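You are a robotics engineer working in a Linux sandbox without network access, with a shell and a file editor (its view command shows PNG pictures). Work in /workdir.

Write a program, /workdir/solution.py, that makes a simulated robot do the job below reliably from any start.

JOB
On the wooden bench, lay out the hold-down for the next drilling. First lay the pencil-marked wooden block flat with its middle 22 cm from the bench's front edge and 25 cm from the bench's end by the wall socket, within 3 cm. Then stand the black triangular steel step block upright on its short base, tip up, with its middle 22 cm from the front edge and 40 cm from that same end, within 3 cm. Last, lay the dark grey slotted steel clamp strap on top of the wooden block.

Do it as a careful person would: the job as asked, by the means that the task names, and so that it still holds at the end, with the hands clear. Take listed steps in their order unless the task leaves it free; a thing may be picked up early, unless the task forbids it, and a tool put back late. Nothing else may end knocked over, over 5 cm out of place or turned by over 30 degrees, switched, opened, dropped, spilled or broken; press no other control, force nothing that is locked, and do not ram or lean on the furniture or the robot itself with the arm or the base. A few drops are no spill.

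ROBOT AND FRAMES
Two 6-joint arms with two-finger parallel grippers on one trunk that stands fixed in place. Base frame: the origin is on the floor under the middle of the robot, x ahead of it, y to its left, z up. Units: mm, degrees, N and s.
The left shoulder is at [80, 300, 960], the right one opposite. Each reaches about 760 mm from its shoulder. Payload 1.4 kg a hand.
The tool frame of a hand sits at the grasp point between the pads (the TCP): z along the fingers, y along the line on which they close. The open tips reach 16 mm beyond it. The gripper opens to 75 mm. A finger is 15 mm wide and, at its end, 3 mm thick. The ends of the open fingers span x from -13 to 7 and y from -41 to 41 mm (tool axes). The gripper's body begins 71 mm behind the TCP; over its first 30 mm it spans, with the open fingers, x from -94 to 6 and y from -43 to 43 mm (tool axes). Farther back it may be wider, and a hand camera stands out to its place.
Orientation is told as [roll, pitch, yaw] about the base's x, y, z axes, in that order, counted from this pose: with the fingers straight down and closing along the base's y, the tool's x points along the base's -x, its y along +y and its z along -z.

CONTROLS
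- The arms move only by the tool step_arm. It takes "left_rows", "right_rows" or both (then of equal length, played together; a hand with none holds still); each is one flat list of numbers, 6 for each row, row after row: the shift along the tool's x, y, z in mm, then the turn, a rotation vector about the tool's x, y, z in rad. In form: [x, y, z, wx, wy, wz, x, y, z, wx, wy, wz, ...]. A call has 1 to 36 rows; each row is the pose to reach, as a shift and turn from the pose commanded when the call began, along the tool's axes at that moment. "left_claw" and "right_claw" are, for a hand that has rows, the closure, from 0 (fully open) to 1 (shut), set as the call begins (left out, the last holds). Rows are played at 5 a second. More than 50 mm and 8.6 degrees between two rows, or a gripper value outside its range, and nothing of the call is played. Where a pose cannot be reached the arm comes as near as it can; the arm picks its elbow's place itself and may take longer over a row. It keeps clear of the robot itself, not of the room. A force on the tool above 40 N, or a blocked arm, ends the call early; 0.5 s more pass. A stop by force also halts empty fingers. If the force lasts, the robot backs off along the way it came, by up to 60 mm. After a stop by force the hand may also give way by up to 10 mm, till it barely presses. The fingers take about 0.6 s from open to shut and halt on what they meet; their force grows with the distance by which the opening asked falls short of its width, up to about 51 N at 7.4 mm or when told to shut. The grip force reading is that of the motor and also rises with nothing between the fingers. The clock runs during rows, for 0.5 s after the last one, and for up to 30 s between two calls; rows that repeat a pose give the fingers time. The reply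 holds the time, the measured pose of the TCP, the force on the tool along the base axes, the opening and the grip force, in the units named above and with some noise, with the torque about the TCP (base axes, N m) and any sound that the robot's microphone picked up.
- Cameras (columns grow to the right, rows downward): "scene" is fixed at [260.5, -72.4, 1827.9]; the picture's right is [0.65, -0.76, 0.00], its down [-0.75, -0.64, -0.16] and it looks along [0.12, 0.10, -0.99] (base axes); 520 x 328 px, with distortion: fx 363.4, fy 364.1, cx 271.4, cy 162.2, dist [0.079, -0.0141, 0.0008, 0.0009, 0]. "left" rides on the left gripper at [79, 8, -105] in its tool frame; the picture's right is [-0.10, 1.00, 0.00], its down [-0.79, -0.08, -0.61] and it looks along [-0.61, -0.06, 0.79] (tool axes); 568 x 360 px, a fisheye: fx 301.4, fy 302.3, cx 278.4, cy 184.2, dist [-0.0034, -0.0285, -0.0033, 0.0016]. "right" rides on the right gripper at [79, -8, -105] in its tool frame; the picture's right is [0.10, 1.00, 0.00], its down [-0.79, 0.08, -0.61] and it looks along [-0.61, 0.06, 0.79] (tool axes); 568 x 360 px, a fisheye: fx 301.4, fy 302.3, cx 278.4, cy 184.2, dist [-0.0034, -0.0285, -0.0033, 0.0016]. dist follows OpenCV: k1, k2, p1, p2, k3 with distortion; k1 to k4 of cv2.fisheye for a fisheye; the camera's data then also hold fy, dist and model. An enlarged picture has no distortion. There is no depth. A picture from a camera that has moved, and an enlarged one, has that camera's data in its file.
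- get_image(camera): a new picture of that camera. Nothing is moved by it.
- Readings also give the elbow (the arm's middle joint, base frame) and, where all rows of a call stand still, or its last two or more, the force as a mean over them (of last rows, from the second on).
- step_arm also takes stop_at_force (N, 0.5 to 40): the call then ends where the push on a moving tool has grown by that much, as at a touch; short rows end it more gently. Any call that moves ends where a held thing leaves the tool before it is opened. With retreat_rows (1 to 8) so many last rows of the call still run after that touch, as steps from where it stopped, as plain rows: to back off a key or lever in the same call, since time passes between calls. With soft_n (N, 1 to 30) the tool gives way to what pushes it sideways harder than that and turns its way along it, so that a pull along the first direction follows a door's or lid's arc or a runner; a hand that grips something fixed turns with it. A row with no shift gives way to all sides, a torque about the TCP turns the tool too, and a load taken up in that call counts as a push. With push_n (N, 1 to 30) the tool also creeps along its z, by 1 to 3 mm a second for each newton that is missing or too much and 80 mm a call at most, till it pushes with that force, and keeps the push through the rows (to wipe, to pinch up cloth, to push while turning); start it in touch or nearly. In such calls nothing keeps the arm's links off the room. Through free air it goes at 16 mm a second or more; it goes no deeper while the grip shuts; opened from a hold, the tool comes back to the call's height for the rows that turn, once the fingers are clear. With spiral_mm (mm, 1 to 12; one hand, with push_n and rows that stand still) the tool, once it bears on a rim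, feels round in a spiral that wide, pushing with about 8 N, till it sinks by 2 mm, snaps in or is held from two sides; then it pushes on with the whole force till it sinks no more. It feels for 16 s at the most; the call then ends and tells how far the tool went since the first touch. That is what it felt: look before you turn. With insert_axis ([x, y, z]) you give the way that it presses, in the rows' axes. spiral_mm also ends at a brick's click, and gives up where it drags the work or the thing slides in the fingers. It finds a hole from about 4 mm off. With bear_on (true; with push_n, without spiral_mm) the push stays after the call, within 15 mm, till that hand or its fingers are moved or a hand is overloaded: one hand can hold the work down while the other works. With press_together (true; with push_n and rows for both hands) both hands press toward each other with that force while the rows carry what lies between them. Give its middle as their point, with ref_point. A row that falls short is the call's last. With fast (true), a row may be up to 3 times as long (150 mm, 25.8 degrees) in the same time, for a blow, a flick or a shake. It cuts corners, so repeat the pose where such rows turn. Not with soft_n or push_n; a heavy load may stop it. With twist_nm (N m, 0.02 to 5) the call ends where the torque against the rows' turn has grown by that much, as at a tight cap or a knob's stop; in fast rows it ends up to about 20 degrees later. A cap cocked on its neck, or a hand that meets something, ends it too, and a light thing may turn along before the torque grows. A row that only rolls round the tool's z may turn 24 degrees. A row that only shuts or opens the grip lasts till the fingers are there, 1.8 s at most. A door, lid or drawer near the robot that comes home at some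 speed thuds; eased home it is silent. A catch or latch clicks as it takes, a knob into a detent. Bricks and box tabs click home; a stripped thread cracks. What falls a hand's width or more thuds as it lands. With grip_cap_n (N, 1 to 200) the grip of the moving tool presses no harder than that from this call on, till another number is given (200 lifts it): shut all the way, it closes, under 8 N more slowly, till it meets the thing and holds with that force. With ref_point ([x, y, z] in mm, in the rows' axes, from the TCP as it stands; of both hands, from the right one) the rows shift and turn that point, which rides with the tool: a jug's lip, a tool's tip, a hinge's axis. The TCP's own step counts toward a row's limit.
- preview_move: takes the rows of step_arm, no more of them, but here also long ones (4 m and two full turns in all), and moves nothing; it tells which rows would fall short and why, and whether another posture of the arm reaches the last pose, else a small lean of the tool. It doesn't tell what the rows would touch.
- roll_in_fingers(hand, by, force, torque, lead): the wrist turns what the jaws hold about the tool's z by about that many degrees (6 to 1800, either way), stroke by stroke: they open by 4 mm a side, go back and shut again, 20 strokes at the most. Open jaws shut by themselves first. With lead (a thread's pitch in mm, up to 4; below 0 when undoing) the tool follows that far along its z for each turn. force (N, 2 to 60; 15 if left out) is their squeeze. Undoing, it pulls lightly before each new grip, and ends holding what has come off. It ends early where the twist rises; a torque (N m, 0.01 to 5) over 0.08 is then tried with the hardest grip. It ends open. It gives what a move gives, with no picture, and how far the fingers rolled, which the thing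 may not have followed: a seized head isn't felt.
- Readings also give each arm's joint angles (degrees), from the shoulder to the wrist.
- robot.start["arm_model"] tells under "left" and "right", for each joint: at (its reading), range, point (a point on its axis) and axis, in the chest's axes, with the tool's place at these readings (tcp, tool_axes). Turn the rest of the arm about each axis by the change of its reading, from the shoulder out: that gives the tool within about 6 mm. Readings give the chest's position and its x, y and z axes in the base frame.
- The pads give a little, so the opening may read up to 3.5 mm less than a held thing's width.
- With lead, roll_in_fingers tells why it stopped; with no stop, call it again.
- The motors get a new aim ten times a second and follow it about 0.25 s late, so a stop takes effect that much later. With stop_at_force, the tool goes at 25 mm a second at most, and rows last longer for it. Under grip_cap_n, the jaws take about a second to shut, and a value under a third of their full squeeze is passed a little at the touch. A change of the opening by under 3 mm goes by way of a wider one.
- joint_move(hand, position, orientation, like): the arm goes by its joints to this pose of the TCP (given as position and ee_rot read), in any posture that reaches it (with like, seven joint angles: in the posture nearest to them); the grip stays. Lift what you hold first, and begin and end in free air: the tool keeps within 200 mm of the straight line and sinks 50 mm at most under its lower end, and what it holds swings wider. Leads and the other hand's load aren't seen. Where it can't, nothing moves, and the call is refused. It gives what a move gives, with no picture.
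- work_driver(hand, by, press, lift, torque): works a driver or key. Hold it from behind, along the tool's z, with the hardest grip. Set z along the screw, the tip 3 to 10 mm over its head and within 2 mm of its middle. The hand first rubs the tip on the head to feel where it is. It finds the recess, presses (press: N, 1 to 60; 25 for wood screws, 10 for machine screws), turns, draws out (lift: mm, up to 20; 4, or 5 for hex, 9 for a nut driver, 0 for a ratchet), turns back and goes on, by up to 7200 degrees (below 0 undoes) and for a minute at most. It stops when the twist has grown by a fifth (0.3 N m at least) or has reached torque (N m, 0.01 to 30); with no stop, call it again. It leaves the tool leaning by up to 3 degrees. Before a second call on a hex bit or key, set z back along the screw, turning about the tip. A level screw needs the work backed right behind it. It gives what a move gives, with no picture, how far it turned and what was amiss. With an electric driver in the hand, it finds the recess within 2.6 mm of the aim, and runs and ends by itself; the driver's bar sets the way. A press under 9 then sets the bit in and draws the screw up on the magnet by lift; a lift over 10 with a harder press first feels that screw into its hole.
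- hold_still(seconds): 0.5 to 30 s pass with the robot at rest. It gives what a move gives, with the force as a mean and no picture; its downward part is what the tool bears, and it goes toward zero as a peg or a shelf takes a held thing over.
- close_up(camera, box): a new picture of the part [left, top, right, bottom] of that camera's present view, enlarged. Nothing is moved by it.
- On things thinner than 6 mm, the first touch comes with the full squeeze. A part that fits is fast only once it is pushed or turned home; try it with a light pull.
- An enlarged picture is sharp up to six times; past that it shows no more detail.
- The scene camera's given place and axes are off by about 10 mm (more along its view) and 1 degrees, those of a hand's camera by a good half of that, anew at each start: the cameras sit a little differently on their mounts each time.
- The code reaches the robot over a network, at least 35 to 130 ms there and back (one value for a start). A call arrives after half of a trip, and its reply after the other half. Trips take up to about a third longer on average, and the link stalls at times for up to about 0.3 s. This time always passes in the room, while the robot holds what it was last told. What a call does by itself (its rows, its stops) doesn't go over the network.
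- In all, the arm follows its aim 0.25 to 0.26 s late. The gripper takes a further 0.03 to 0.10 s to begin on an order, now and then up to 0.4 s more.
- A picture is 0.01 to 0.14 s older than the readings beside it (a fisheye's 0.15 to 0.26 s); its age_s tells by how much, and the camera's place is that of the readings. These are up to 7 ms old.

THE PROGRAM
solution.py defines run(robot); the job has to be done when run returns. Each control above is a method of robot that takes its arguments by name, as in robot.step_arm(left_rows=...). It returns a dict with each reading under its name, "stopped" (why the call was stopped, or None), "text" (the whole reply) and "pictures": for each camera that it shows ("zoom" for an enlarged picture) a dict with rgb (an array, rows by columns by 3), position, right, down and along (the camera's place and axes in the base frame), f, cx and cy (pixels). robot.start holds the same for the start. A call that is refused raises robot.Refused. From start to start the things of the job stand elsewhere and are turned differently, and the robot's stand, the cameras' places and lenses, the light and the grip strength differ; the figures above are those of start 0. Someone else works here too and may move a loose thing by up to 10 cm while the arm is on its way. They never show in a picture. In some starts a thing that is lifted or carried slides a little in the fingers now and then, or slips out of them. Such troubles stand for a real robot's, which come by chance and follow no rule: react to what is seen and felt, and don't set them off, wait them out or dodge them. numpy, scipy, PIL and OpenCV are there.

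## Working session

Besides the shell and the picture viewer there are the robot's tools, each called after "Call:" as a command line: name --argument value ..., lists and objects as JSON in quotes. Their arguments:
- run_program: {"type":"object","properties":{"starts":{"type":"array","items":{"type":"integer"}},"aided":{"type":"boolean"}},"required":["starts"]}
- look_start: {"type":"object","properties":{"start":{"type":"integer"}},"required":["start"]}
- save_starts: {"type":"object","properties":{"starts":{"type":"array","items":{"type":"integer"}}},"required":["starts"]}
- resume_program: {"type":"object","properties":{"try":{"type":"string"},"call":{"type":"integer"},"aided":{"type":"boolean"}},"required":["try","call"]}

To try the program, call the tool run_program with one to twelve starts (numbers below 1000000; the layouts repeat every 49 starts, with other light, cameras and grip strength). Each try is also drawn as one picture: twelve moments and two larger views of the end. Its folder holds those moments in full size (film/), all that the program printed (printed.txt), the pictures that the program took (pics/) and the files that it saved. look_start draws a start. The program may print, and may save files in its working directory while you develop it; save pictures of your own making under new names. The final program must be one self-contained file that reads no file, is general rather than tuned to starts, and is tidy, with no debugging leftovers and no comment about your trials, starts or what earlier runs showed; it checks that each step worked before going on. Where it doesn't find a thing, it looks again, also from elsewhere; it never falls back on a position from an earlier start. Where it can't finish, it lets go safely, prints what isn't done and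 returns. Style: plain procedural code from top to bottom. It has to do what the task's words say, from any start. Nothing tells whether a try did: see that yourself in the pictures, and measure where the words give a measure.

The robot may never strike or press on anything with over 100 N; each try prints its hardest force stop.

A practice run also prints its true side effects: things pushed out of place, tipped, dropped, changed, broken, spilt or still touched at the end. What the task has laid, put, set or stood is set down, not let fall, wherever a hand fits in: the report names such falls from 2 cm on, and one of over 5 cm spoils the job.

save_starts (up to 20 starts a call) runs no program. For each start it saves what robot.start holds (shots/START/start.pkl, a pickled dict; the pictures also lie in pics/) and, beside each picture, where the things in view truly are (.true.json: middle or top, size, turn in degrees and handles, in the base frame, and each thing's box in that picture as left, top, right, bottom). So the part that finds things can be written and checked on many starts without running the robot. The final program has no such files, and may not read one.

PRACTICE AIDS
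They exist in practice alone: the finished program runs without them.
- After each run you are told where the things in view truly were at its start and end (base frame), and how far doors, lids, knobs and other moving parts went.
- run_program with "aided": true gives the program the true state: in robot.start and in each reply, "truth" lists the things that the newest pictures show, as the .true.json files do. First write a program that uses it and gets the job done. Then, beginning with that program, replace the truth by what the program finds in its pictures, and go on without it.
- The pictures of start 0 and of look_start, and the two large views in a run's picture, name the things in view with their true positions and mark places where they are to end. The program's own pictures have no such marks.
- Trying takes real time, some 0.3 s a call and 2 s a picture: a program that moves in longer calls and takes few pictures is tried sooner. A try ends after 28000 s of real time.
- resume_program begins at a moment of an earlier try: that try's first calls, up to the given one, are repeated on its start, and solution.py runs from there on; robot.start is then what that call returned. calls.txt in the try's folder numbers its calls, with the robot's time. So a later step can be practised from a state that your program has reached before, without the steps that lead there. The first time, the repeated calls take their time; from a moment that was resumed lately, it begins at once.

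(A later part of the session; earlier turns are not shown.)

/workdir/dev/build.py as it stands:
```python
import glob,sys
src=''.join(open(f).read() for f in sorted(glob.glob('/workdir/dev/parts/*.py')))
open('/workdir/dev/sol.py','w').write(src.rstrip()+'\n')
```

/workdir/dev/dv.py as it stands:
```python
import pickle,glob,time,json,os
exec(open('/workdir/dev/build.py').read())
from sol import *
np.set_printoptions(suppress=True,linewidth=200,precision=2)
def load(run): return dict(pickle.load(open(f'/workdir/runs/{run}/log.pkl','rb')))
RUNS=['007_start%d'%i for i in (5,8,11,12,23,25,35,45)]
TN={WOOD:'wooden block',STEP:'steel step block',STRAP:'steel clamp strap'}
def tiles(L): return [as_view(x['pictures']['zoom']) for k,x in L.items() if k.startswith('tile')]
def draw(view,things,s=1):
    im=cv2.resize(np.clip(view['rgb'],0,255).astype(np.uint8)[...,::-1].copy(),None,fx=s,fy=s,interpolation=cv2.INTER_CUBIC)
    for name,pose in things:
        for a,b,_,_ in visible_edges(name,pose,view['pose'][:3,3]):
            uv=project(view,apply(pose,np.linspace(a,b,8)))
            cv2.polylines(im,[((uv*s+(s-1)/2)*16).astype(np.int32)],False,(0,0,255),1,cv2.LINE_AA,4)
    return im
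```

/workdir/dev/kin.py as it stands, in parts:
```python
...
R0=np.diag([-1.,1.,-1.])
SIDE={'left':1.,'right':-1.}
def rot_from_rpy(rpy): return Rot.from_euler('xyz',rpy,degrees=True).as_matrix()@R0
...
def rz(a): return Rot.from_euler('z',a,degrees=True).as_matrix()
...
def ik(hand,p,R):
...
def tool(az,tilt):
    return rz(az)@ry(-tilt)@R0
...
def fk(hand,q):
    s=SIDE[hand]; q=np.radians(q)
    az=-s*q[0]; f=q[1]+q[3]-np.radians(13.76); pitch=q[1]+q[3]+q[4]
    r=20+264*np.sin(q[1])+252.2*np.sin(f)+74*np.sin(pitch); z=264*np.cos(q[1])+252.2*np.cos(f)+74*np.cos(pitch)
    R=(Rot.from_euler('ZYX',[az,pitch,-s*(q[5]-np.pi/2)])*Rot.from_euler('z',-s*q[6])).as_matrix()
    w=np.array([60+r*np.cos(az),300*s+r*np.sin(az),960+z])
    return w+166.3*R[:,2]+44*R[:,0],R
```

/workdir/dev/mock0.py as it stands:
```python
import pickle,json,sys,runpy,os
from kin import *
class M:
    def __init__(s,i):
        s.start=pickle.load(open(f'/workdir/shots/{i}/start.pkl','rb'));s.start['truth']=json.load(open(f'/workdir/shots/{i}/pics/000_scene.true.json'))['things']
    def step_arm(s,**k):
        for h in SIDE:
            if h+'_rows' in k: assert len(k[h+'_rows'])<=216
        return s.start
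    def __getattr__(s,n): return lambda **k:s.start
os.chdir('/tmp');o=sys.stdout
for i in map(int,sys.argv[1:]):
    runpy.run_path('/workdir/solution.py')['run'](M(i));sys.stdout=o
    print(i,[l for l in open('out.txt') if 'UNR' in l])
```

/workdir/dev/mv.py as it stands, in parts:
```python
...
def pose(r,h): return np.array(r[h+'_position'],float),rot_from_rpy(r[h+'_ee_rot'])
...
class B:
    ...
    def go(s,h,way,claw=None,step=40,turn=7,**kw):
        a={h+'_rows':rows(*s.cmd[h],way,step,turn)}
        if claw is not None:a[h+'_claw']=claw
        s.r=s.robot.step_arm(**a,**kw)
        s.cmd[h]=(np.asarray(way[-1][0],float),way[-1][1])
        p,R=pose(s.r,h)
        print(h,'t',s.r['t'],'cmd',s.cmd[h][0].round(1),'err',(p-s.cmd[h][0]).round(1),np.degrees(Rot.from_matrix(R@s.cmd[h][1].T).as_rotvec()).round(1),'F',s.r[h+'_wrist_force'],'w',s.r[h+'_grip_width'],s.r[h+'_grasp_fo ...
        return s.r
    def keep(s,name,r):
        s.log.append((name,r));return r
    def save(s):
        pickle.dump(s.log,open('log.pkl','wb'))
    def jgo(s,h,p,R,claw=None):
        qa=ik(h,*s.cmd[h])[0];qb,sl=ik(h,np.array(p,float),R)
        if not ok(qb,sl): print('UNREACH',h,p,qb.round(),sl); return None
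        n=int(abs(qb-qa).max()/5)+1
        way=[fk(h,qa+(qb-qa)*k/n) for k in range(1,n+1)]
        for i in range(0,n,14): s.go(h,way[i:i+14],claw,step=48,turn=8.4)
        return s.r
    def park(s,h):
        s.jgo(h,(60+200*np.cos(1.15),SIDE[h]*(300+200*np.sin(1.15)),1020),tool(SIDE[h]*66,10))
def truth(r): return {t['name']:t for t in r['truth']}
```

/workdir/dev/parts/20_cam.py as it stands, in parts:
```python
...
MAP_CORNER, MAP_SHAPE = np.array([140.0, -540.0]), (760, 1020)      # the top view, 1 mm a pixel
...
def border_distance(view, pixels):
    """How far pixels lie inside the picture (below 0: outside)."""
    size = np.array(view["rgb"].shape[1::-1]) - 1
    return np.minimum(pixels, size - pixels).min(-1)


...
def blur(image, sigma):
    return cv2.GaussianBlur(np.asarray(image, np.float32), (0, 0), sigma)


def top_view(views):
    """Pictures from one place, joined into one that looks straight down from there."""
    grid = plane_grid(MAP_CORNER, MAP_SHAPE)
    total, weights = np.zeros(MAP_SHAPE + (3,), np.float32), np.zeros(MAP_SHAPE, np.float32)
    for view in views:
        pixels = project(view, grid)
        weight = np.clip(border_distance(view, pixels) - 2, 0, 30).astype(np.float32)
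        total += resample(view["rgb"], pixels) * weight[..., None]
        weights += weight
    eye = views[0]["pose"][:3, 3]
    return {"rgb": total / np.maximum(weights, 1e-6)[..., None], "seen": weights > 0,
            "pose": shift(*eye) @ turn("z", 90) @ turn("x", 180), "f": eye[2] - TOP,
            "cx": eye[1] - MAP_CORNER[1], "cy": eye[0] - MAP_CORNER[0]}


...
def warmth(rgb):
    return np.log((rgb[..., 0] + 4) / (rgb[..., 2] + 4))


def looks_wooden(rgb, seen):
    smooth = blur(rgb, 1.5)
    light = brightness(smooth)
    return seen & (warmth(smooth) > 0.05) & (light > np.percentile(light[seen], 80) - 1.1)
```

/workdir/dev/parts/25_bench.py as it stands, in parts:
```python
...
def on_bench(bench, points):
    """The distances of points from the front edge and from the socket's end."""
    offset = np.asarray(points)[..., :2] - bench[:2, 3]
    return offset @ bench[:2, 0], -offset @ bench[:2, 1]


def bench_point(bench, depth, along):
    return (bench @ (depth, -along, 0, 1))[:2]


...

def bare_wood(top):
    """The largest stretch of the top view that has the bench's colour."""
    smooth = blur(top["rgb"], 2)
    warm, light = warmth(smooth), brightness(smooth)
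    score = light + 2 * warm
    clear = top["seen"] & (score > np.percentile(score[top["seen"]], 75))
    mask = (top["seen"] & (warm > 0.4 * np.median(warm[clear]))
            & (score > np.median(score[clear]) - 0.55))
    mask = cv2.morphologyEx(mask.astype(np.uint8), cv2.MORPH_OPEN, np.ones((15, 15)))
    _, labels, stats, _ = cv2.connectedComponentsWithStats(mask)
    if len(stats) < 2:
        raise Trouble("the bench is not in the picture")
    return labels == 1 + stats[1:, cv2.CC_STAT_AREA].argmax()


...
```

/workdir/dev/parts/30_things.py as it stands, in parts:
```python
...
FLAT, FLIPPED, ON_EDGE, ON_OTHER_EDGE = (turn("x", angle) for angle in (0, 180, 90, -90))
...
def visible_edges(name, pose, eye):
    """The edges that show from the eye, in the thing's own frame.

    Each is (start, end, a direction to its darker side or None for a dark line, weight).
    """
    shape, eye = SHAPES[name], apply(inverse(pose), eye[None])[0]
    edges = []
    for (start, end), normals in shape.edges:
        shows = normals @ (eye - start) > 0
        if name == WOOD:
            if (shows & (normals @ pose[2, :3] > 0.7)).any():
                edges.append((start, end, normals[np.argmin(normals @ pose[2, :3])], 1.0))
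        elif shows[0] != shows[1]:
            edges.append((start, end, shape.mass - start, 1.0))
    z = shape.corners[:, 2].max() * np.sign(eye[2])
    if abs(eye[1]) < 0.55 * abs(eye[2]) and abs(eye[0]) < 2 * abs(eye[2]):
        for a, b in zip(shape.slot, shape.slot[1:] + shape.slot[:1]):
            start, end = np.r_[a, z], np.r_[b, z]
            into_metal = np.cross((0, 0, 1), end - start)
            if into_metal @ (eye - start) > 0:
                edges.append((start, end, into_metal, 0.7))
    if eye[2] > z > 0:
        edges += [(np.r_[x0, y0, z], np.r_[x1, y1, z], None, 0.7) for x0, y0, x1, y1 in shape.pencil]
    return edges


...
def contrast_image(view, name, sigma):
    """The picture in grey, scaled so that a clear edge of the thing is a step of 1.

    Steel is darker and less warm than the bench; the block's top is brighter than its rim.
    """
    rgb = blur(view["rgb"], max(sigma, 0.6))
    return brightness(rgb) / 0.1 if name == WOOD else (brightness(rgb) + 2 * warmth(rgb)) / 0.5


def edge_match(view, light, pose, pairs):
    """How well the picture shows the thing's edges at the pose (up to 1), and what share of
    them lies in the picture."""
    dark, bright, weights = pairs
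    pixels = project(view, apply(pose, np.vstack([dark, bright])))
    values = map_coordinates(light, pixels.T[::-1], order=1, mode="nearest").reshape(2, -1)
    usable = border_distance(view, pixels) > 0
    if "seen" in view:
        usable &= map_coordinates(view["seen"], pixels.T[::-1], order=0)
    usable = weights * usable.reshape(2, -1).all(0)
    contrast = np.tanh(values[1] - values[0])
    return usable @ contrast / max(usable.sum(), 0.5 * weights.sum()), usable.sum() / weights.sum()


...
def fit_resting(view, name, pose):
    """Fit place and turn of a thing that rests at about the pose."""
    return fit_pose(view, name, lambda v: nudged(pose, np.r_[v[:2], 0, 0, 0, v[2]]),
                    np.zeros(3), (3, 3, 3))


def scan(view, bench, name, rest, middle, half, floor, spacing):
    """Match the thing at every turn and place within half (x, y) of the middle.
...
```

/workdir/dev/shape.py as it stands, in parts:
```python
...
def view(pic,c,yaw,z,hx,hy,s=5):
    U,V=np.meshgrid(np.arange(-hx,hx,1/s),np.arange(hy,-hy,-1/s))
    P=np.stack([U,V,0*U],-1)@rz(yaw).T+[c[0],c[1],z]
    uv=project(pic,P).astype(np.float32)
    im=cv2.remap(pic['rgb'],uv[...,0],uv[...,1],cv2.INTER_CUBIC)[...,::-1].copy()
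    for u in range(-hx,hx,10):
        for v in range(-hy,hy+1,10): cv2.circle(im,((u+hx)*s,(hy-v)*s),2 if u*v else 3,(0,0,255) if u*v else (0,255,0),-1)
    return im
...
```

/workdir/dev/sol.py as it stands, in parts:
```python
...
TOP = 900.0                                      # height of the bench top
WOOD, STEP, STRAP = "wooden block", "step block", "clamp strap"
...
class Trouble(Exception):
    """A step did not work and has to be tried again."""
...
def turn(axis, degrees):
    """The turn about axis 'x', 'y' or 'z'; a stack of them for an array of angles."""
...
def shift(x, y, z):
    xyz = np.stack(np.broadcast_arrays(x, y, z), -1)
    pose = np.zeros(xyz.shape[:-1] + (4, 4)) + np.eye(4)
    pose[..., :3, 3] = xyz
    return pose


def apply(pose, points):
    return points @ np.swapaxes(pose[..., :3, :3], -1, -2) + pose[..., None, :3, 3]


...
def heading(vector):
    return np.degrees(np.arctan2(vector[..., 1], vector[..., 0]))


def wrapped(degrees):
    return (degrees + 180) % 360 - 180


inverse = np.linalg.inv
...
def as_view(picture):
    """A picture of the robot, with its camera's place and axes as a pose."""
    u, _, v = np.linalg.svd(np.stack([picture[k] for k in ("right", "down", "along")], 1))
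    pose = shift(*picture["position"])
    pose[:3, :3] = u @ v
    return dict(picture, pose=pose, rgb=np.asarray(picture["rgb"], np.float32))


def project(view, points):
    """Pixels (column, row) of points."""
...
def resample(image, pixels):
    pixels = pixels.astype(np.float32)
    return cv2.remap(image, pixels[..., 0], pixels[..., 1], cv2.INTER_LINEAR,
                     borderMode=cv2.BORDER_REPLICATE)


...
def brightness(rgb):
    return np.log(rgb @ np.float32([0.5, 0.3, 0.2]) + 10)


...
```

View /tmp/a.png

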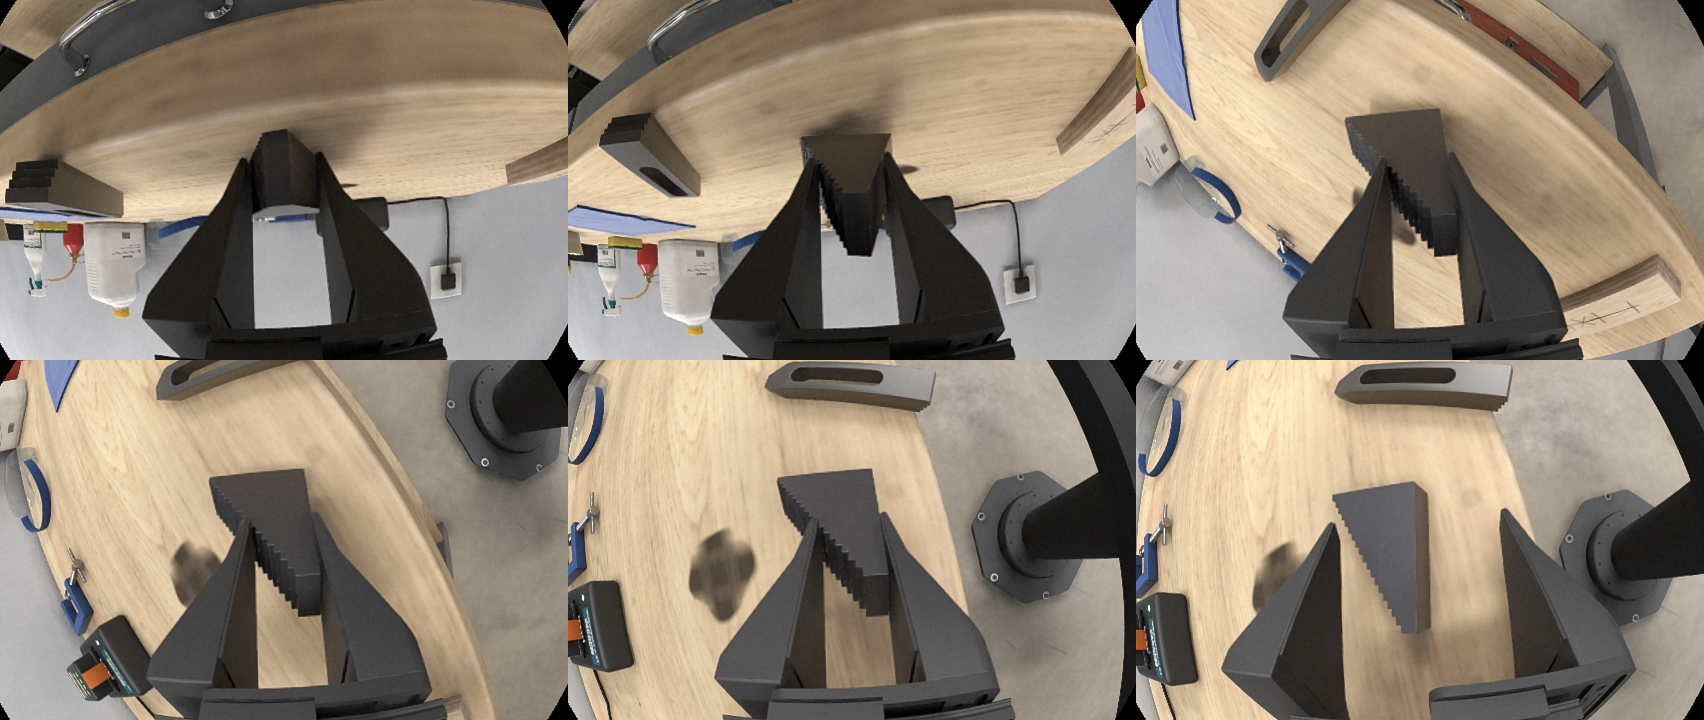

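```bash
cd /workdir/dev; python - <<'EOF'
s=open('mv.py').read()
s=s.replace("        p,R=pose(s.r,h)\n","        p,R=pose(s.r,h)\n        s.log.append(('mv%d'%len(s.log),dict(hand=h,cmd=s.cmd[h],r={k:v for k,v in s.r.items() if k.startswith(h)})))\n")
open('mv.py','w').write(s)
EOF
cat > ../solution.py <<'EOF'
import sys,os
sys.path.insert(0,'/workdir/dev')
from mv import *
def run(robot):
    sys.stdout=open('out.txt','w',buffering=1)
    np.set_printoptions(suppress=True,linewidth=200)
    b=B(robot)
    b.keep('start',robot.start)
    T=truth(robot.start)
    for h,s in SIDE.items():
        p=b.cmd[h][0]
        b.go(h,[(p+[-25,0,0],R0),((p[0]-40,p[1],1010),R0)])
        b.park(h)
    def see(tag,h,name):
        r=b.keep(tag,robot.get_image(camera=h))
        t=truth(r).get(name)
        print(tag,t and {k:t[k] for k in t if k not in('name','box','size')})
    h='right';N='steel step block'
    S=np.array(T[N]['centre']);yaw=T[N]['yaw']
    com=S+rz(yaw)@[-10,-8.5,0]
    az=yaw+180-15
    R=tool(az,42);w=rz(az)[:,0]
    P=com-w*44;P[2]=918
    b.jgo(h,(330,-200,1040),tool(10,30))
    b.jgo(h,P+[0,0,70],R)
    b.go(h,[(P+[0,0,20],R),(P+[0,0,-14],R)],step=10)
    b.go(h,[(P+[0,0,-10],R)]*5,claw=1)
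    see('shut',h,N)
    for k,(dw,dz) in enumerate([(20,40),(50,75),(70,105),(70,125)]):
        b.go(h,[(P+w*dw+[0,0,dz],R)],step=10)
        see('lift%d'%k,h,N)
    Q=P+w*70+[0,0,125]
    b.go(h,[(Q,R)]*6,claw=1,grip_cap_n=25)
    see('cap25',h,N)
    b.go(h,[(Q,R)]*6,claw=1,grip_cap_n=15)
    see('cap15',h,N)
    b.go(h,[(Q,R)]*6,claw=1,grip_cap_n=200)
    R=tool(35,60);G=np.array([570,-115,1060.])
    b.go(h,[(G,R)],step=20,turn=4)
    see('far',h,N)
    for dz in (-20,-40,-60,-80,-100):
        b.go(h,[(G+[0,0,dz],R)],step=10);see('dn%d'%dz,h,N)
    b.go(h,[(G+[0,0,dz],R)]*5,claw=0)
    see('open',h,N)
    b.go(h,[(G+[-20,-10,0],R)])
    see('end','scene',N)
    b.save()
EOF
python mock0.py 0
```

```text
0 []
```

Call:
run_program --starts '[0]' --aided true

```text
start 0: the program ran to its end; ended at 44 s after 39 calls; force stops 0; side effects: none; picture: runs/010_start0/film.png
truly, at the start (base frame, mm): wooden block middle [464.0, 173.0, 909.0], turned 0.0 degrees; side bench top top [693.0, -450.0, 900.0], turned -90.0 degrees; steel step block middle [428.0, -37.0, 913.0], turned -176.0 degrees; steel clamp strap middle [415.0, -151.0, 910.0], turned -118.0 degrees; left side bench drawer middle [566.0, -121.0, 778.0], slid to 0.0 (shut 0.0, open 415.0); microfibre cloth middle [570.0, -508.0, 903.0], its own corners [[451.0, -642.0, 903.0], [694.0, -629.0, 904.0], [684.0, -383.0, 903.0], [440.0, -395.0, 904.0]], 100% lying open; spare cap screw middle [468.0, -690.0, 916.0], turned 0.0 degrees
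truly, at the end (base frame, mm): wooden block middle [464.0, 173.0, 909.0], turned 0.0 degrees; side bench top top [693.0, -450.0, 900.0], turned -90.0 degrees; steel step block middle [433.0, 21.0, 928.0], turned -151.0 degrees; steel clamp strap middle [415.0, -151.0, 910.0], turned -118.0 degrees; left side bench drawer middle [566.0, -121.0, 778.0], slid to 0.0 (shut 0.0, open 415.0); pack two catch middle [782.0, 0.0, 973.0], turned to -0.0 degrees (shut 0.0, open 9.0); battery charger middle [818.0, 0.0, 929.0], turned -90.0 degrees; g clamp screw middle [836.0, -157.0, 912.0], turned to -0.0 degrees (shut 5000.0, open 0.0); drill battery middle [838.0, 0.0, 975.0], turned -90.0 degrees; g clamp pad middle [910.0, -149.0, 912.0], slid to -0.0 (shut -25.0, open 42.0); g clamp middle [917.0, -121.0, 912.0], turned 6.0 degrees; microfibre cloth middle [570.0, -508.0, 903.0], its own corners [[451.0, -642.0, 903.0], [694.0, -629.0, 904.0], [684.0, -383.0, 903.0], [440.0, -395.0, 904.0]], 100% lying open
truly, parts that move: left side bench drawer slides from 0 (shut) to 415 (open) mm: 0 at the start, 0 to 0 on the way, 0 at the end; pack two catch turns from 0 (shut) to 9 (open) degrees: -0 at the start, -0 to -0 on the way, -0 at the end; g clamp screw turns from 5000 (shut) to 0 (open) degrees: -0 at the start, -0 to -0 on the way, -0 at the end; g clamp pad slides from -25 (shut) to 42 (open) mm: -0 at the start, -0 to -0 on the way, -0 at the end
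```

```bash
cd /workdir/runs/010_start0; tail -n +8 out.txt | cut -c1-150|head -22; python -c "
import pickle,cv2,numpy as np
L=dict(pickle.load(open('log.pkl','rb')))
f=lambda ks:np.hstack([L[k]['pictures']['right']['rgb'][...,::-1] for k in ks])
cv2.imwrite('/tmp/a.png',np.vstack([f(['shut','lift0','lift1']),f(['lift2','lift3','cap25'])]))"
```

```text
right t 19.4 cmd [394.2 -19.4 904. ] err [ 1.   1.5 11.6] [ 0.4 -0.7  0.1] F [-0.8, 1.4, 6.1] w 75.1 0.2 None []
right t 21.0 cmd [394.2 -19.4 908. ] err [-0.3 -2.8  6.2] [-0.9 -0.5  0.1] F [-1.8, -2.2, 2.9] w 17.1 50.9 None []
shut {'centre': [429.0, -38.0, 913.0], 'yaw': 118.0, 'tilt': 90, 'foot_top_z': [900.0, 925.0]}
right t 22.9 cmd [413.8 -23.2 958. ] err [ -9.8  -1.7 -12.7] [-0.8  2.6  0.7] F [-3.4, -4.0, -5.3] w 16.7 51.2 None []
lift0 {'centre': [436.0, -41.0, 930.0], 'yaw': 167.0, 'tilt': 67, 'foot_top_z': [900.0, 960.0]}
right t 24.5 cmd [443.3 -29.  993. ] err [ -9.2  -3.4 -15.1] [-1.1  3.   0.5] F [-5.7, -5.6, -6.2] w 16.6 51.2 None []
lift1 {'centre': [456.0, -49.0, 944.0], 'yaw': 170.0, 'tilt': 26, 'foot_top_z': [900.0, 989.0]}
right t 25.9 cmd [ 462.9  -32.8 1023. ] err [-12.4  -1.9 -22.2] [-1.6  4.3  0.4] F [-5.4, -4.3, -8.2] w 14.0 51.1 None []
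lift2 {'centre': [460.0, -50.0, 958.0], 'yaw': 171.0, 'tilt': 2, 'foot_top_z': [915.0, 1001.0]}
right t 27.0 cmd [ 462.9  -32.8 1043. ] err [-12.   -1.7 -22.9] [-1.8  4.6  0.5] F [-9.0, -8.8, -11.3] w 14.0 50.4 None []
lift3 {'centre': [461.0, -51.0, 977.0], 'yaw': 171.0, 'tilt': 2, 'foot_top_z': [934.0, 1020.0]}
right t 28.8 cmd [ 462.9  -32.8 1043. ] err [-11.   -1.1 -22.2] [-1.8  4.7  0.5] F [-4.6, -4.4, -8.3] w 14.2 25.9 None []
cap25 {'centre': [456.0, -49.0, 976.0], 'yaw': 170.0, 'tilt': 11, 'foot_top_z': [932.0, 1020.0]}
right t 30.1 cmd [ 462.9  -32.8 1043. ] err [ -6.9   0.5 -16.1] [-1.1  2.9  0.2] F [-1.8, -0.2, -0.2] w 0.0 8.2 stopped in row 4 (right hand): the hel
cap15 {'centre': [433.0, 21.0, 928.0], 'yaw': -151.0, 'tilt': 90, 'foot_top_z': [900.0, 956.0]}
right t 31.9 cmd [ 462.9  -32.8 1043. ] err [ -6.8   0.5 -16.2] [-1.1  2.9  0.2] F [-0.8, -2.1, -0.2] w 0.0 7.5 None []
right t 35.1 cmd [ 570. -115. 1060.] err [ -7.7   1.4 -22. ] [-1.2  3.2 -0.3] F [2.8, 0.8, 1.3] w 0.0 7.8 None []
far {'centre': [433.0, 21.0, 928.0], 'yaw': -151.0, 'tilt': 90, 'foot_top_z': [900.0, 956.0]}
right t 36.1 cmd [ 570. -115. 1040.] err [ -7.1   2.2 -18. ] [-1.   2.8 -0. ] F [1.0, 0.3, 0.7] w 0.0 7.6 None []
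dn-20 {'centre': [433.0, 21.0, 928.0], 'yaw': -151.0, 'tilt': 90, 'foot_top_z': [900.0, 956.0]}
right t 37.1 cmd [ 570. -115. 1020.] err [ -8.1   1.6 -15.2] [-0.9  2.6 -0. ] F [0.8, -0.2, 3.2] w 0.0 8.1 None []
dn-40 {'centre': [433.0, 21.0, 928.0], 'yaw': -151.0, 'tilt': 90, 'foot_top_z': [900.0, 956.0]}
```

View /tmp/a.png

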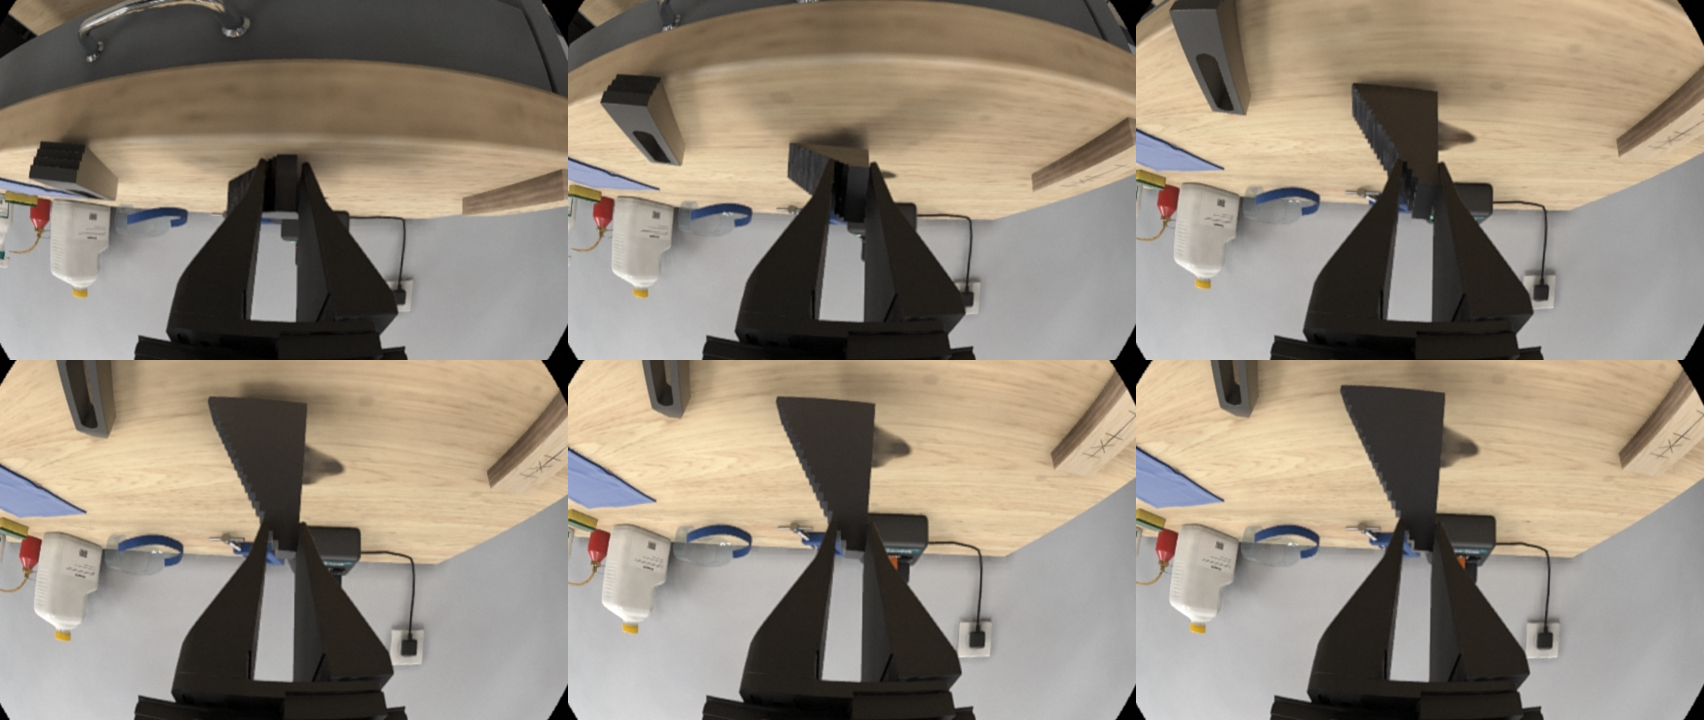

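```bash
cd /workdir/dev; cat > t_sag.py <<'EOF'
from kin import *
import pickle,sys
np.set_printoptions(suppress=True,linewidth=200,precision=2)
L=pickle.load(open(f'/workdir/runs/{sys.argv[1]}/log.pkl','rb'))
def jz(h,q,off=0):
    p=lambda q:(lambda P:P[0]+off*P[1][:,2])(fk(h,q))
    return np.array([(p(q+np.eye(7)[i]*.01)-p(q))[2]/np.radians(.01) for i in range(7)])
prev={}
J=[0,1,3,4,5,6]
for k,x in L:
    if k[:2]!='mv':continue
    h=x['hand'];qc=ik(h,*x['cmd'])[0];r=x['r'];q=np.array(r[h+'_joint angles'])
    q2=ik(h,r[h+'_position'],rot_from_rpy(r[h+'_ee_rot']))[0]
    d=np.sign(np.round(qc-prev.get(h,qc)))[J].astype(int);prev[h]=qc
    print(h[0],(q2-qc)[J],''.join('-0+'[v+1] for v in d),(jz(h,q)[J]).round(),r[h+'_grip_width'])
EOF
python t_sag.py 010_start0
```

```text
l [-0.18  0.01  0.93 -0.54  0.2  -0.08] 000000 [   0. -185. -205.   46.    1.   -0.] 75.1
l [-0.07  0.35 -0.49  0.34  0.12  0.13] --+-00 [   0. -181. -245.    2.    0.   -0.] 75.1
r [0.02 0.5  0.35 0.05 0.11 0.02] 000000 [   0. -182. -204.   47.    1.   -0.] 75.1
r [ 0.22  0.29 -0.49  0.4   0.35  0.32] --+-0+ [   0. -180. -245.    2.    1.   -0.] 75.1
r [-0.16  0.08  0.46  0.02 -0.41 -0.21] ++--++ [   0. -247. -308.  -60.    6.   -0.] 75.1
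r [-0.08 -0.42  0.58  0.58 -0.42 -0.43] +0--++ [   0. -263. -324.  -77.    8.   -0.] 75.1
r [-0.04 -0.67  0.56  0.24 -0.29 -0.25] ++--++ [   0. -408. -321.  -69.   61.   -0.] 75.1
r [ 0.13 -0.91 -1.17  1.29  0.26 -0.07] 0++-00 [   0. -412. -314.  -72.   62.    0.] 75.1
r [ 0.16 -0.6  -0.4   1.11  0.97 -0.4 ] 00-+00 [   0. -409. -310.  -68.   65.   -1.] 17.1
r [ 0.28  0.34  1.42  0.71 -1.38  0.26] -0-+-- [   0. -416. -315.  -65.   58.   -1.] 16.7
r [-0.01  0.37  1.69  0.94 -1.39  0.09] -+-+-- [   0. -436. -322.  -70.   54.   -1.] 16.6
r [ 0.26  0.98  1.86  1.85 -1.53  0.75] -+-+-- [   0. -449. -317.  -68.   52.   -2.] 14.0
r [ 0.23  1.05  1.89  1.99 -1.58  0.6 ] 0+-+00 [   0. -449. -311.  -66.   52.   -2.] 14.0
r [ 0.18  1.53  0.93  2.52 -1.68  0.58] 000000 [   0. -450. -311.  -66.   52.   -2.] 14.2
r [ 0.23  1.05  0.89  1.3  -0.98  0.59] 000000 [   0. -454. -316.  -73.   53.   -1.] 0.0
r [ 0.22  1.07  0.89  1.28 -0.99  0.58] 000000 [   0. -454. -316.  -73.   53.   -1.] 0.0
r [0.62 0.51 1.95 0.84 0.93 0.34] --+--- [   0. -514. -422. -169.  -22.    1.] 0.0
r [0.6  0.63 1.15 1.16 0.62 0.2 ] 00+-00 [   0. -515. -421. -170.  -22.    1.] 0.0
r [0.56 0.32 1.09 1.34 0.56 0.17] 00+-00 [   0. -514. -421. -171.  -22.    1.] 0.0
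r [0.51 0.37 0.98 1.4  0.52 0.14] 0++-00 [   0. -514. -418. -171.  -22.    1.] 0.0
r [0.56 0.23 1.31 1.2  0.56 0.17] 0++-00 [   0. -512. -413. -171.  -22.    1.] 0.0
r [0.58 0.18 1.49 0.98 0.48 0.15] 0++-00 [  -0. -512. -407. -171.  -22.    1.] 0.0
r [ 0.55  0.34  1.77  0.78  0.32 -0.04] 000000 [   0. -511. -405. -170.  -22.    1.] 74.5
r [0.52 2.02 1.24 0.65 0.56 0.1 ] ---+-0 [   0. -496. -419. -167.  -23.    1.] 74.5
```

```bash
cd /workdir/dev; cat > t_fing.py <<'EOF'
from dv import *
from kin import rot_from_rpy
def tcp(s,h):
    T=shift(*s[h+'_position']);T[:3,:3]=rot_from_rpy(s[h+'_ee_rot']);return T
out=[]
for h in ('left','right'):
    ims=[];ms=[]
    for i in range(51):
        s=pickle.load(open(f'../shots/{i}/start.pkl','rb'));v=as_view(s['pictures'][h])
        M=inverse(tcp(s,h))@v['pose'];ms.append(M[:3,3])
        # view along tool -x onto plane x=6.5
        y,z=np.meshgrid(np.arange(-75,75,.2),np.arange(35,-100,-.2))
        uv=project(dict(v,pose=M),np.stack([6.5+0*y,y,z],-1))
        im=resample(v['rgb'],uv);ims.append(brightness(im))
    print(h,np.mean(ms,0),np.std(ms,0))
    m=np.median(ims,0);m=np.clip((m-m.min())/(m.max()-m.min())*255,0,255).astype(np.uint8)
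    m=cv2.cvtColor(m,cv2.COLOR_GRAY2BGR)
    for yy in range(-70,71,10): cv2.line(m,(int((yy+75)*5),0),(int((yy+75)*5),8),(0,0,255))
    for zz in range(-90,31,10): cv2.line(m,(0,int((35-zz)*5)),(8,int((35-zz)*5)),(0,0,255))
    for p in [(37.5,16),(-37.5,16),(41,16),(-41,16),(37.5,-30),(-37.5,-30)]: cv2.circle(m,(int((p[0]+75)*5),int((35-p[1])*5)),2,(0,255,0),-1)
    out.append(m)
cv2.imwrite('/tmp/a.png',np.hstack(out))
for a,b in((11,60),(25,74),(0,49),(1,50)):
    print([pickle.load(open(f'../shots/{i}/start.pkl','rb'))['pictures']['scene']['position'] for i in (a,b)])
EOF
python t_fing.py
```

```text
left [  79.11    7.64 -106.18] [0.69 0.55 0.37]
right [  79.11   -7.7  -104.39] [0.82 0.2  1.01]
[array([ 278.8,  156. , 1873.1]), array([ 616.9,  255.7, 1825.2])]
[array([ 364.6,  -50.5, 1832.2]), array([ 596.9, -219.4, 1798.9])]
[array([ 260.5,  -72.4, 1827.9]), array([ 155.8, -167.6, 1791. ])]
[array([ 326.9, -113.1, 1860. ]), array([ 392.4,   99.3, 1869.7])]
```

View /tmp/a.png

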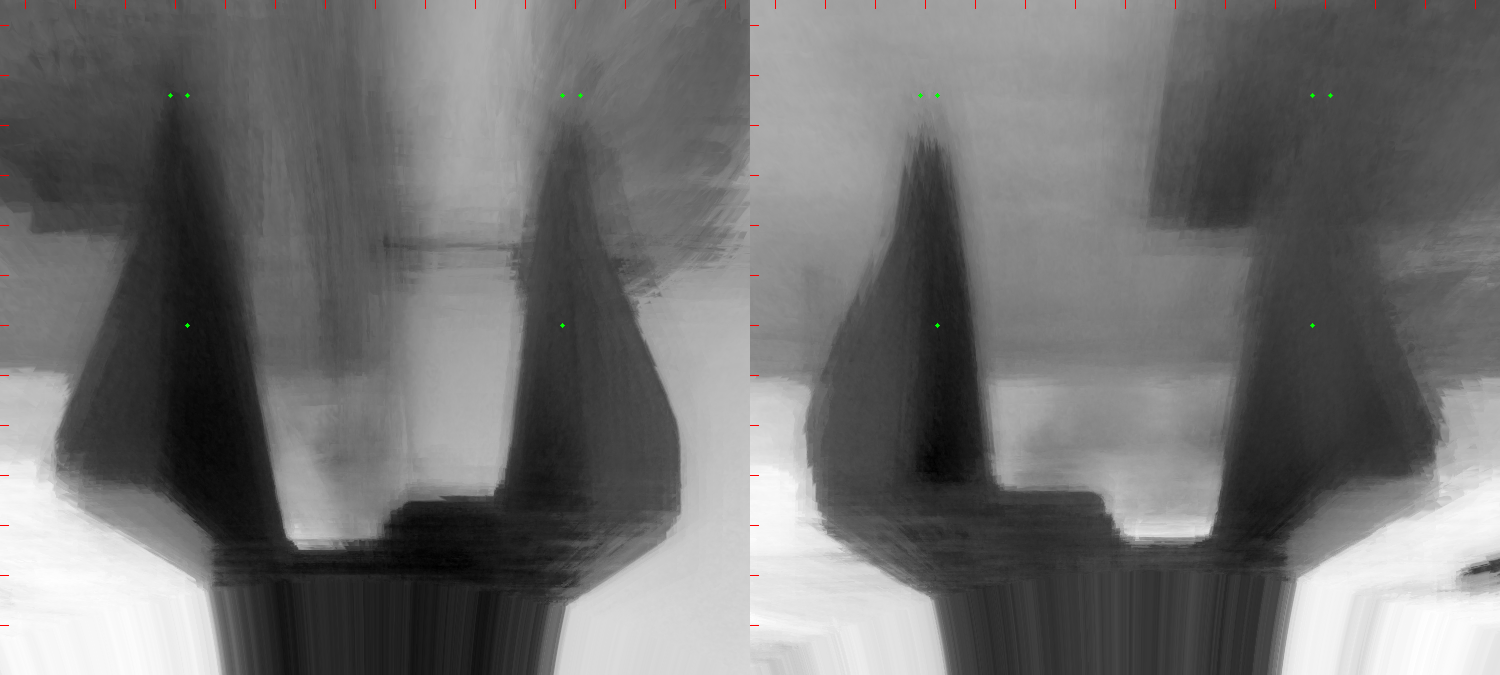

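```bash
cd /workdir/dev; cat > t_fing2.py <<'EOF'
from dv import *
from kin import rot_from_rpy
def tcp(s,h):
    T=shift(*s[h+'_position']);T[:3,:3]=rot_from_rpy(s[h+'_ee_rot']);return T
out=[]
for run,k in (('007_start12','h0'),('007_start45','h5'),('007_start35','h0'),('007_start5','h5')):
    L=load(run);s=L['start'];(h,p),=L[k]['pictures'].items();v=as_view(p)
    M=inverse(tcp(s,h))@as_view(s['pictures'][h])['pose']
    y,z=np.meshgrid(np.arange(-75,75,.2),np.arange(30,-70,-.2))
    uv=project(dict(v,pose=M),np.stack([6.5+0*y,y,z],-1))
    m=(np.clip(resample(v['rgb'],uv)/255,0,1)**.6*255).astype(np.uint8)[...,::-1].copy()
    for yy in range(-70,71,10): cv2.line(m,(int((yy+75)*5),0),(int((yy+75)*5),500),(0,0,255) if yy else (0,255,0))
    for zz in range(-60,31,10): cv2.line(m,(0,int((30-zz)*5)),(750,int((30-zz)*5)),(0,0,255) if zz else (0,255,0))
    out.append(m)
cv2.imwrite('/tmp/a.png',np.vstack([np.hstack(out[:2]),np.hstack(out[2:])]))
EOF
python t_fing2.py
```

```text
(no output)
```

View /tmp/a.png

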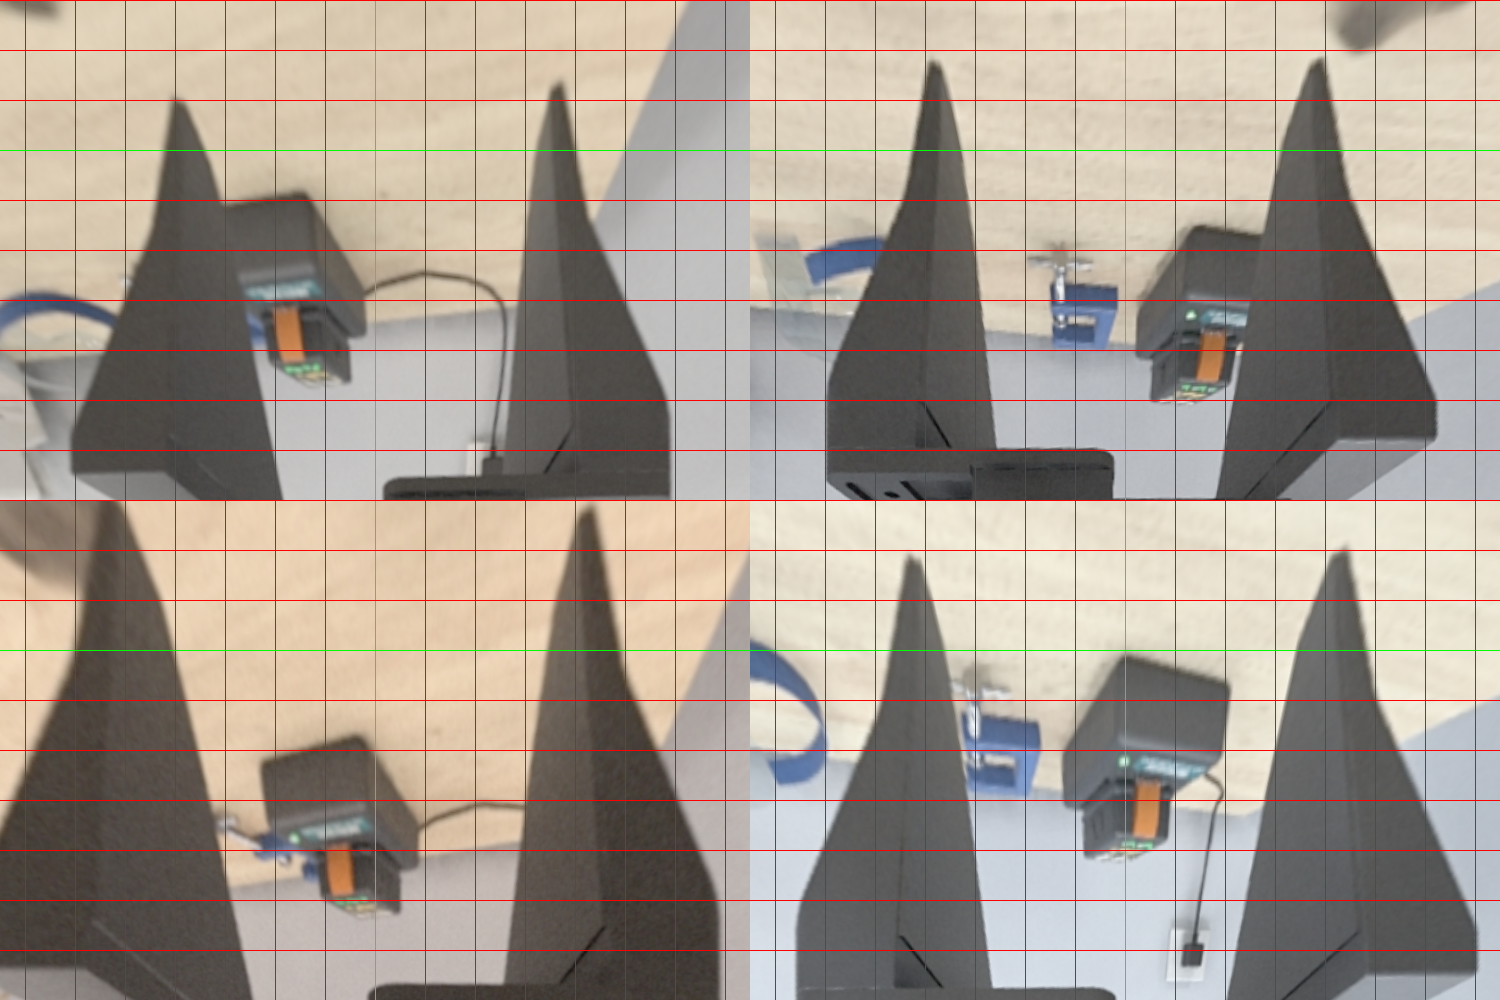

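```bash
cd /workdir/dev; python - <<'EOF'
s=open('parts/20_cam.py').read()
i=s.index("def looks_wooden")
s=s[:i]+'''def woodiness(rgb):
    """The bench is both brighter and warmer than the floor, the steel and the hands."""
    return brightness(rgb) + 2 * warmth(rgb)


def shows(view, pixels, margin):
    """Which of the pixels hold a part of the picture."""
    inside = border_distance(view, pixels) > margin
    if "seen" in view:
        inside &= map_coordinates(view["seen"], np.moveaxis(pixels, -1, 0)[::-1], order=0)
    return inside


'''
s=s.replace('''"seen": weights > 0,''','''"seen": weights > 3,''')
open('parts/20_cam.py','w').write(s)
s=open('parts/25_bench.py').read()
i=s.index("def bare_wood")
s=s[:i]+'''def bench_middle(top):
    """A point well inside the bench top, and the heading across its grain, away from the robot."""
    score = np.where(top["seen"], blur(brightness(top["rgb"]) + warmth(top["rgb"]), 6), -1)
    inner = cv2.erode(score, np.ones((31, 31)))
    wood = inner > np.percentile(inner[top["seen"]], 75)
    light = blur(np.log(top["rgb"][..., 2] + 10), 1.5)
    wide = inner > np.median(inner[wood]) - 0.2
    slope = (np.gradient(light, axis=0) + 1j * np.gradient(light, axis=1))[wide]
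    capped = slope / np.maximum(abs(slope), np.percentile(abs(slope), 90) + 1e-6)
    return (np.median(np.argwhere(wood), 0) + MAP_CORNER,
            np.degrees(np.angle((capped ** 2).sum())) / 2)


def find_rim(view, inside, outward, reach, sideways, shortest, beyond):
    """The first long, straight rim of the bench top on the way from a point inside toward the
    heading outward; what lies the given distance beyond it must not be bench either.

    Gives a point on the rim and the heading across it, or None.
    """
    smooth = blur(view["rgb"], 1)
    images = brightness(smooth), 2 * warmth(smooth)
    out, side = np.meshgrid(np.arange(float(reach)), np.arange(*sideways, 4.0), indexing="ij")
    angles, lengths, sharpness, middles = outward + np.arange(-4.5, 4.6, 0.25), [], [], []
    for angle in angles:
        points = apply(shift(*inside, TOP) @ turn("z", angle), np.stack([out, side, 0 * out], -1))
        pixels = project(view, points)
        seen = shows(view, pixels, 3)
        strips = np.array([resample(image, pixels) for image in images])
        near, far = ((strips[:, :-beyond] - strips[:, gap:reach - beyond + gap]).max(0)
                     for gap in (4, beyond))
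        on_rim = (near > 0.08) & (far > 0.08) & seen[:-beyond] & seen[beyond:]
        lengths.append(4 * on_rim.sum(1))
        sharpness.append((np.minimum(near, 0.6) * on_rim).sum(1))
        middles.append((side[0] * on_rim).sum(1) / np.maximum(on_rim.sum(1), 1))
    long_enough = np.array(lengths) >= max(shortest, 0.65 * np.max(lengths))
    if not long_enough.any():
        return None
    first = np.flatnonzero(long_enough.any(0))[0]
    sharpness = (np.array(sharpness) * long_enough)[:, :first + 14]
    best, row = np.unravel_index(sharpness.argmax(), sharpness.shape)
    frame = shift(*inside, TOP) @ turn("z", angles[best])
    return (frame @ (row + 2, middles[best][row], 0, 1))[:2], angles[best]


def find_front(top):
    """The front rim, as the pose of a bench whose end is not known yet."""
    middle, inward = bench_middle(top)
    start = middle + 60 * turn("z", inward)[:2, 0]
    rim = find_rim(top, start, inward + 180, 520, (-450, 450), 280, 5)
    if rim is None:
        raise Trouble("the bench's front edge is not to be seen")
    return shift(*rim[0], TOP) @ turn("z", rim[1] + 180)


def find_corner(view, front, start, reach):
    """The bench's pose, if its end shows within reach from the start along the front rim."""
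    rim = find_rim(view, bench_point(front, 0, start), heading(front[:3, 1]), reach,
                   (-400, -10), 150, 45)
    if rim is None:
        return None
    normal = turn("z", rim[1])[:2, 0]
    return front @ shift(0, normal @ (rim[0] - front[:2, 3]) / (normal @ front[:2, 1]), 0)


'''
open('parts/25_bench.py','w').write(s)
s=open('parts/30_things.py').read()
s=s.replace('''    usable = border_distance(view, pixels) > 0
    if "seen" in view:
        usable &= map_coordinates(view["seen"], pixels.T[::-1], order=0)
    usable = weights * usable.reshape(2, -1).all(0)
''','''    usable = weights * shows(view, pixels, 0).reshape(2, -1).all(0)
''').replace("(brightness(rgb) + 2 * warmth(rgb)) / 0.5","woodiness(rgb) / 0.5")
s=s.replace("        shows = normals","        facing = normals").replace("(shows & (","(facing & (").replace("shows[0] != shows[1]","facing[0] != facing[1]")
open('parts/30_things.py','w').write(s)
EOF
cat > t_bench.py <<'EOF'
from dv import *
def test(tag,tv,T):
    t=time.time()
    top=T['side bench top'];B=shift(*top['top'])@turn('z',top['yaw']+90)@shift(-323,750,0)
    try: front=find_front(tv)
    except Trouble: print(tag,'NOFRONT',bench_middle(tv));return
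    b=find_corner(tv,front,0,700)
    F=front if b is None else b
    # truth-relative: use step block as anchor
    S=T[TN[STEP]];c=scan(tv,B,STEP,FLAT,np.array(S['centre'][:2]),(60,60),TOP,2.5)
    sc,P=max([fit_resting(tv,STEP,p) for p in c],key=lambda x:x[0])
    e=np.array(on_bench(F,P[:3,3]))-on_bench(B,S['centre'])
    print(tag,'%.0f %s %.1f'%(e[0],'--' if b is None else '%.0f'%e[1],wrapped(heading(F[:3,0])-heading(B[:3,0]))),end=' | ')
for run in RUNS:
    L=load(run);test(run[9:],top_view(tiles(L)),{t['name']:t for t in L['start']['truth']})
print()
for i in list(range(51))+[60,74]:
    s=pickle.load(open(f'../shots/{i}/start.pkl','rb'))
    test(f'#{i}',top_view([as_view(s['pictures']['scene'])]),{t['name']:t for t in json.load(open(f'../shots/{i}/pics/000_scene.true.json'))['things']})
EOF
time python t_bench.py
```

```text
5 3 -- -0.8 | 8 1 -42 -0.2 | 11 2 -2 -1.5 | 12 3 -1 -0.1 | 23 1 -- -0.6 | 25 5 -5 -1.3 | 35 3 2 -0.0 | 45 3 -1 -0.5 | 
#0 4 4 -1.5 | #1 4 4 -0.0 | #2 2 -60 1.3 | #3 1 -12 0.3 | #4 4 6 -0.1 | #5 3 -- -0.7 | #6 3 -14 -1.1 | #7 1 -10 -0.2 | #8 3 -4 -0.0 | #9 1 -254 -0.8 | #10 3 -- 1.1 | #11 2 -2 -1.6 | #12 3 -9 -0.0 | #13 1 -- 0.9 | #14 3 3 0.2 | #15 4 2 0.5 | #16 2 -3 -0.1 | #17 4 -7 0.0 | #18 3 -8 0.0 | #19 3 3 0.7 | #20 2 -4 0.2 | #21 2 -1 -0.4 | #22 4 19 0.2 | #23 -1 -- -0.5 | #24 2 -8 -0.5 | #25 3 -11 -0.2 | #26 4 1 0.3 | #27 1 -11 -0.1 | #28 2 -6 0.2 | #29 9 1 0.7 | #30 3 0 -0.8 | #31 3 -1 0.3 | #32 3 -5 -0.7 | #33 4 4 -0.6 | #34 0 -11 -0.1 | #35 2 2 0.0 | #36 4 -- 0.1 | #37 3 -1 0.1 | #38 3 -3 -0.5 | #39 2 -0 0.8 | #40 1 0 0.1 | #41 2 -1 -0.5 | #42 3 -4 -0.9 | #43 2 -4 0.0 | #44 2 -4 0.2 | #45 2 -2 -0.6 | #46 4 -5 0.3 | #47 5 -1 0.1 | #48 1 -14 -0.4 | #49 1 -9 1.0 | #50 3 4 0.6 | #60 -1 -7 0.6 | #74 4 2 -0.2 | 
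real	1m12.658s
user	1m12.954s
sys	0m3.057s
```

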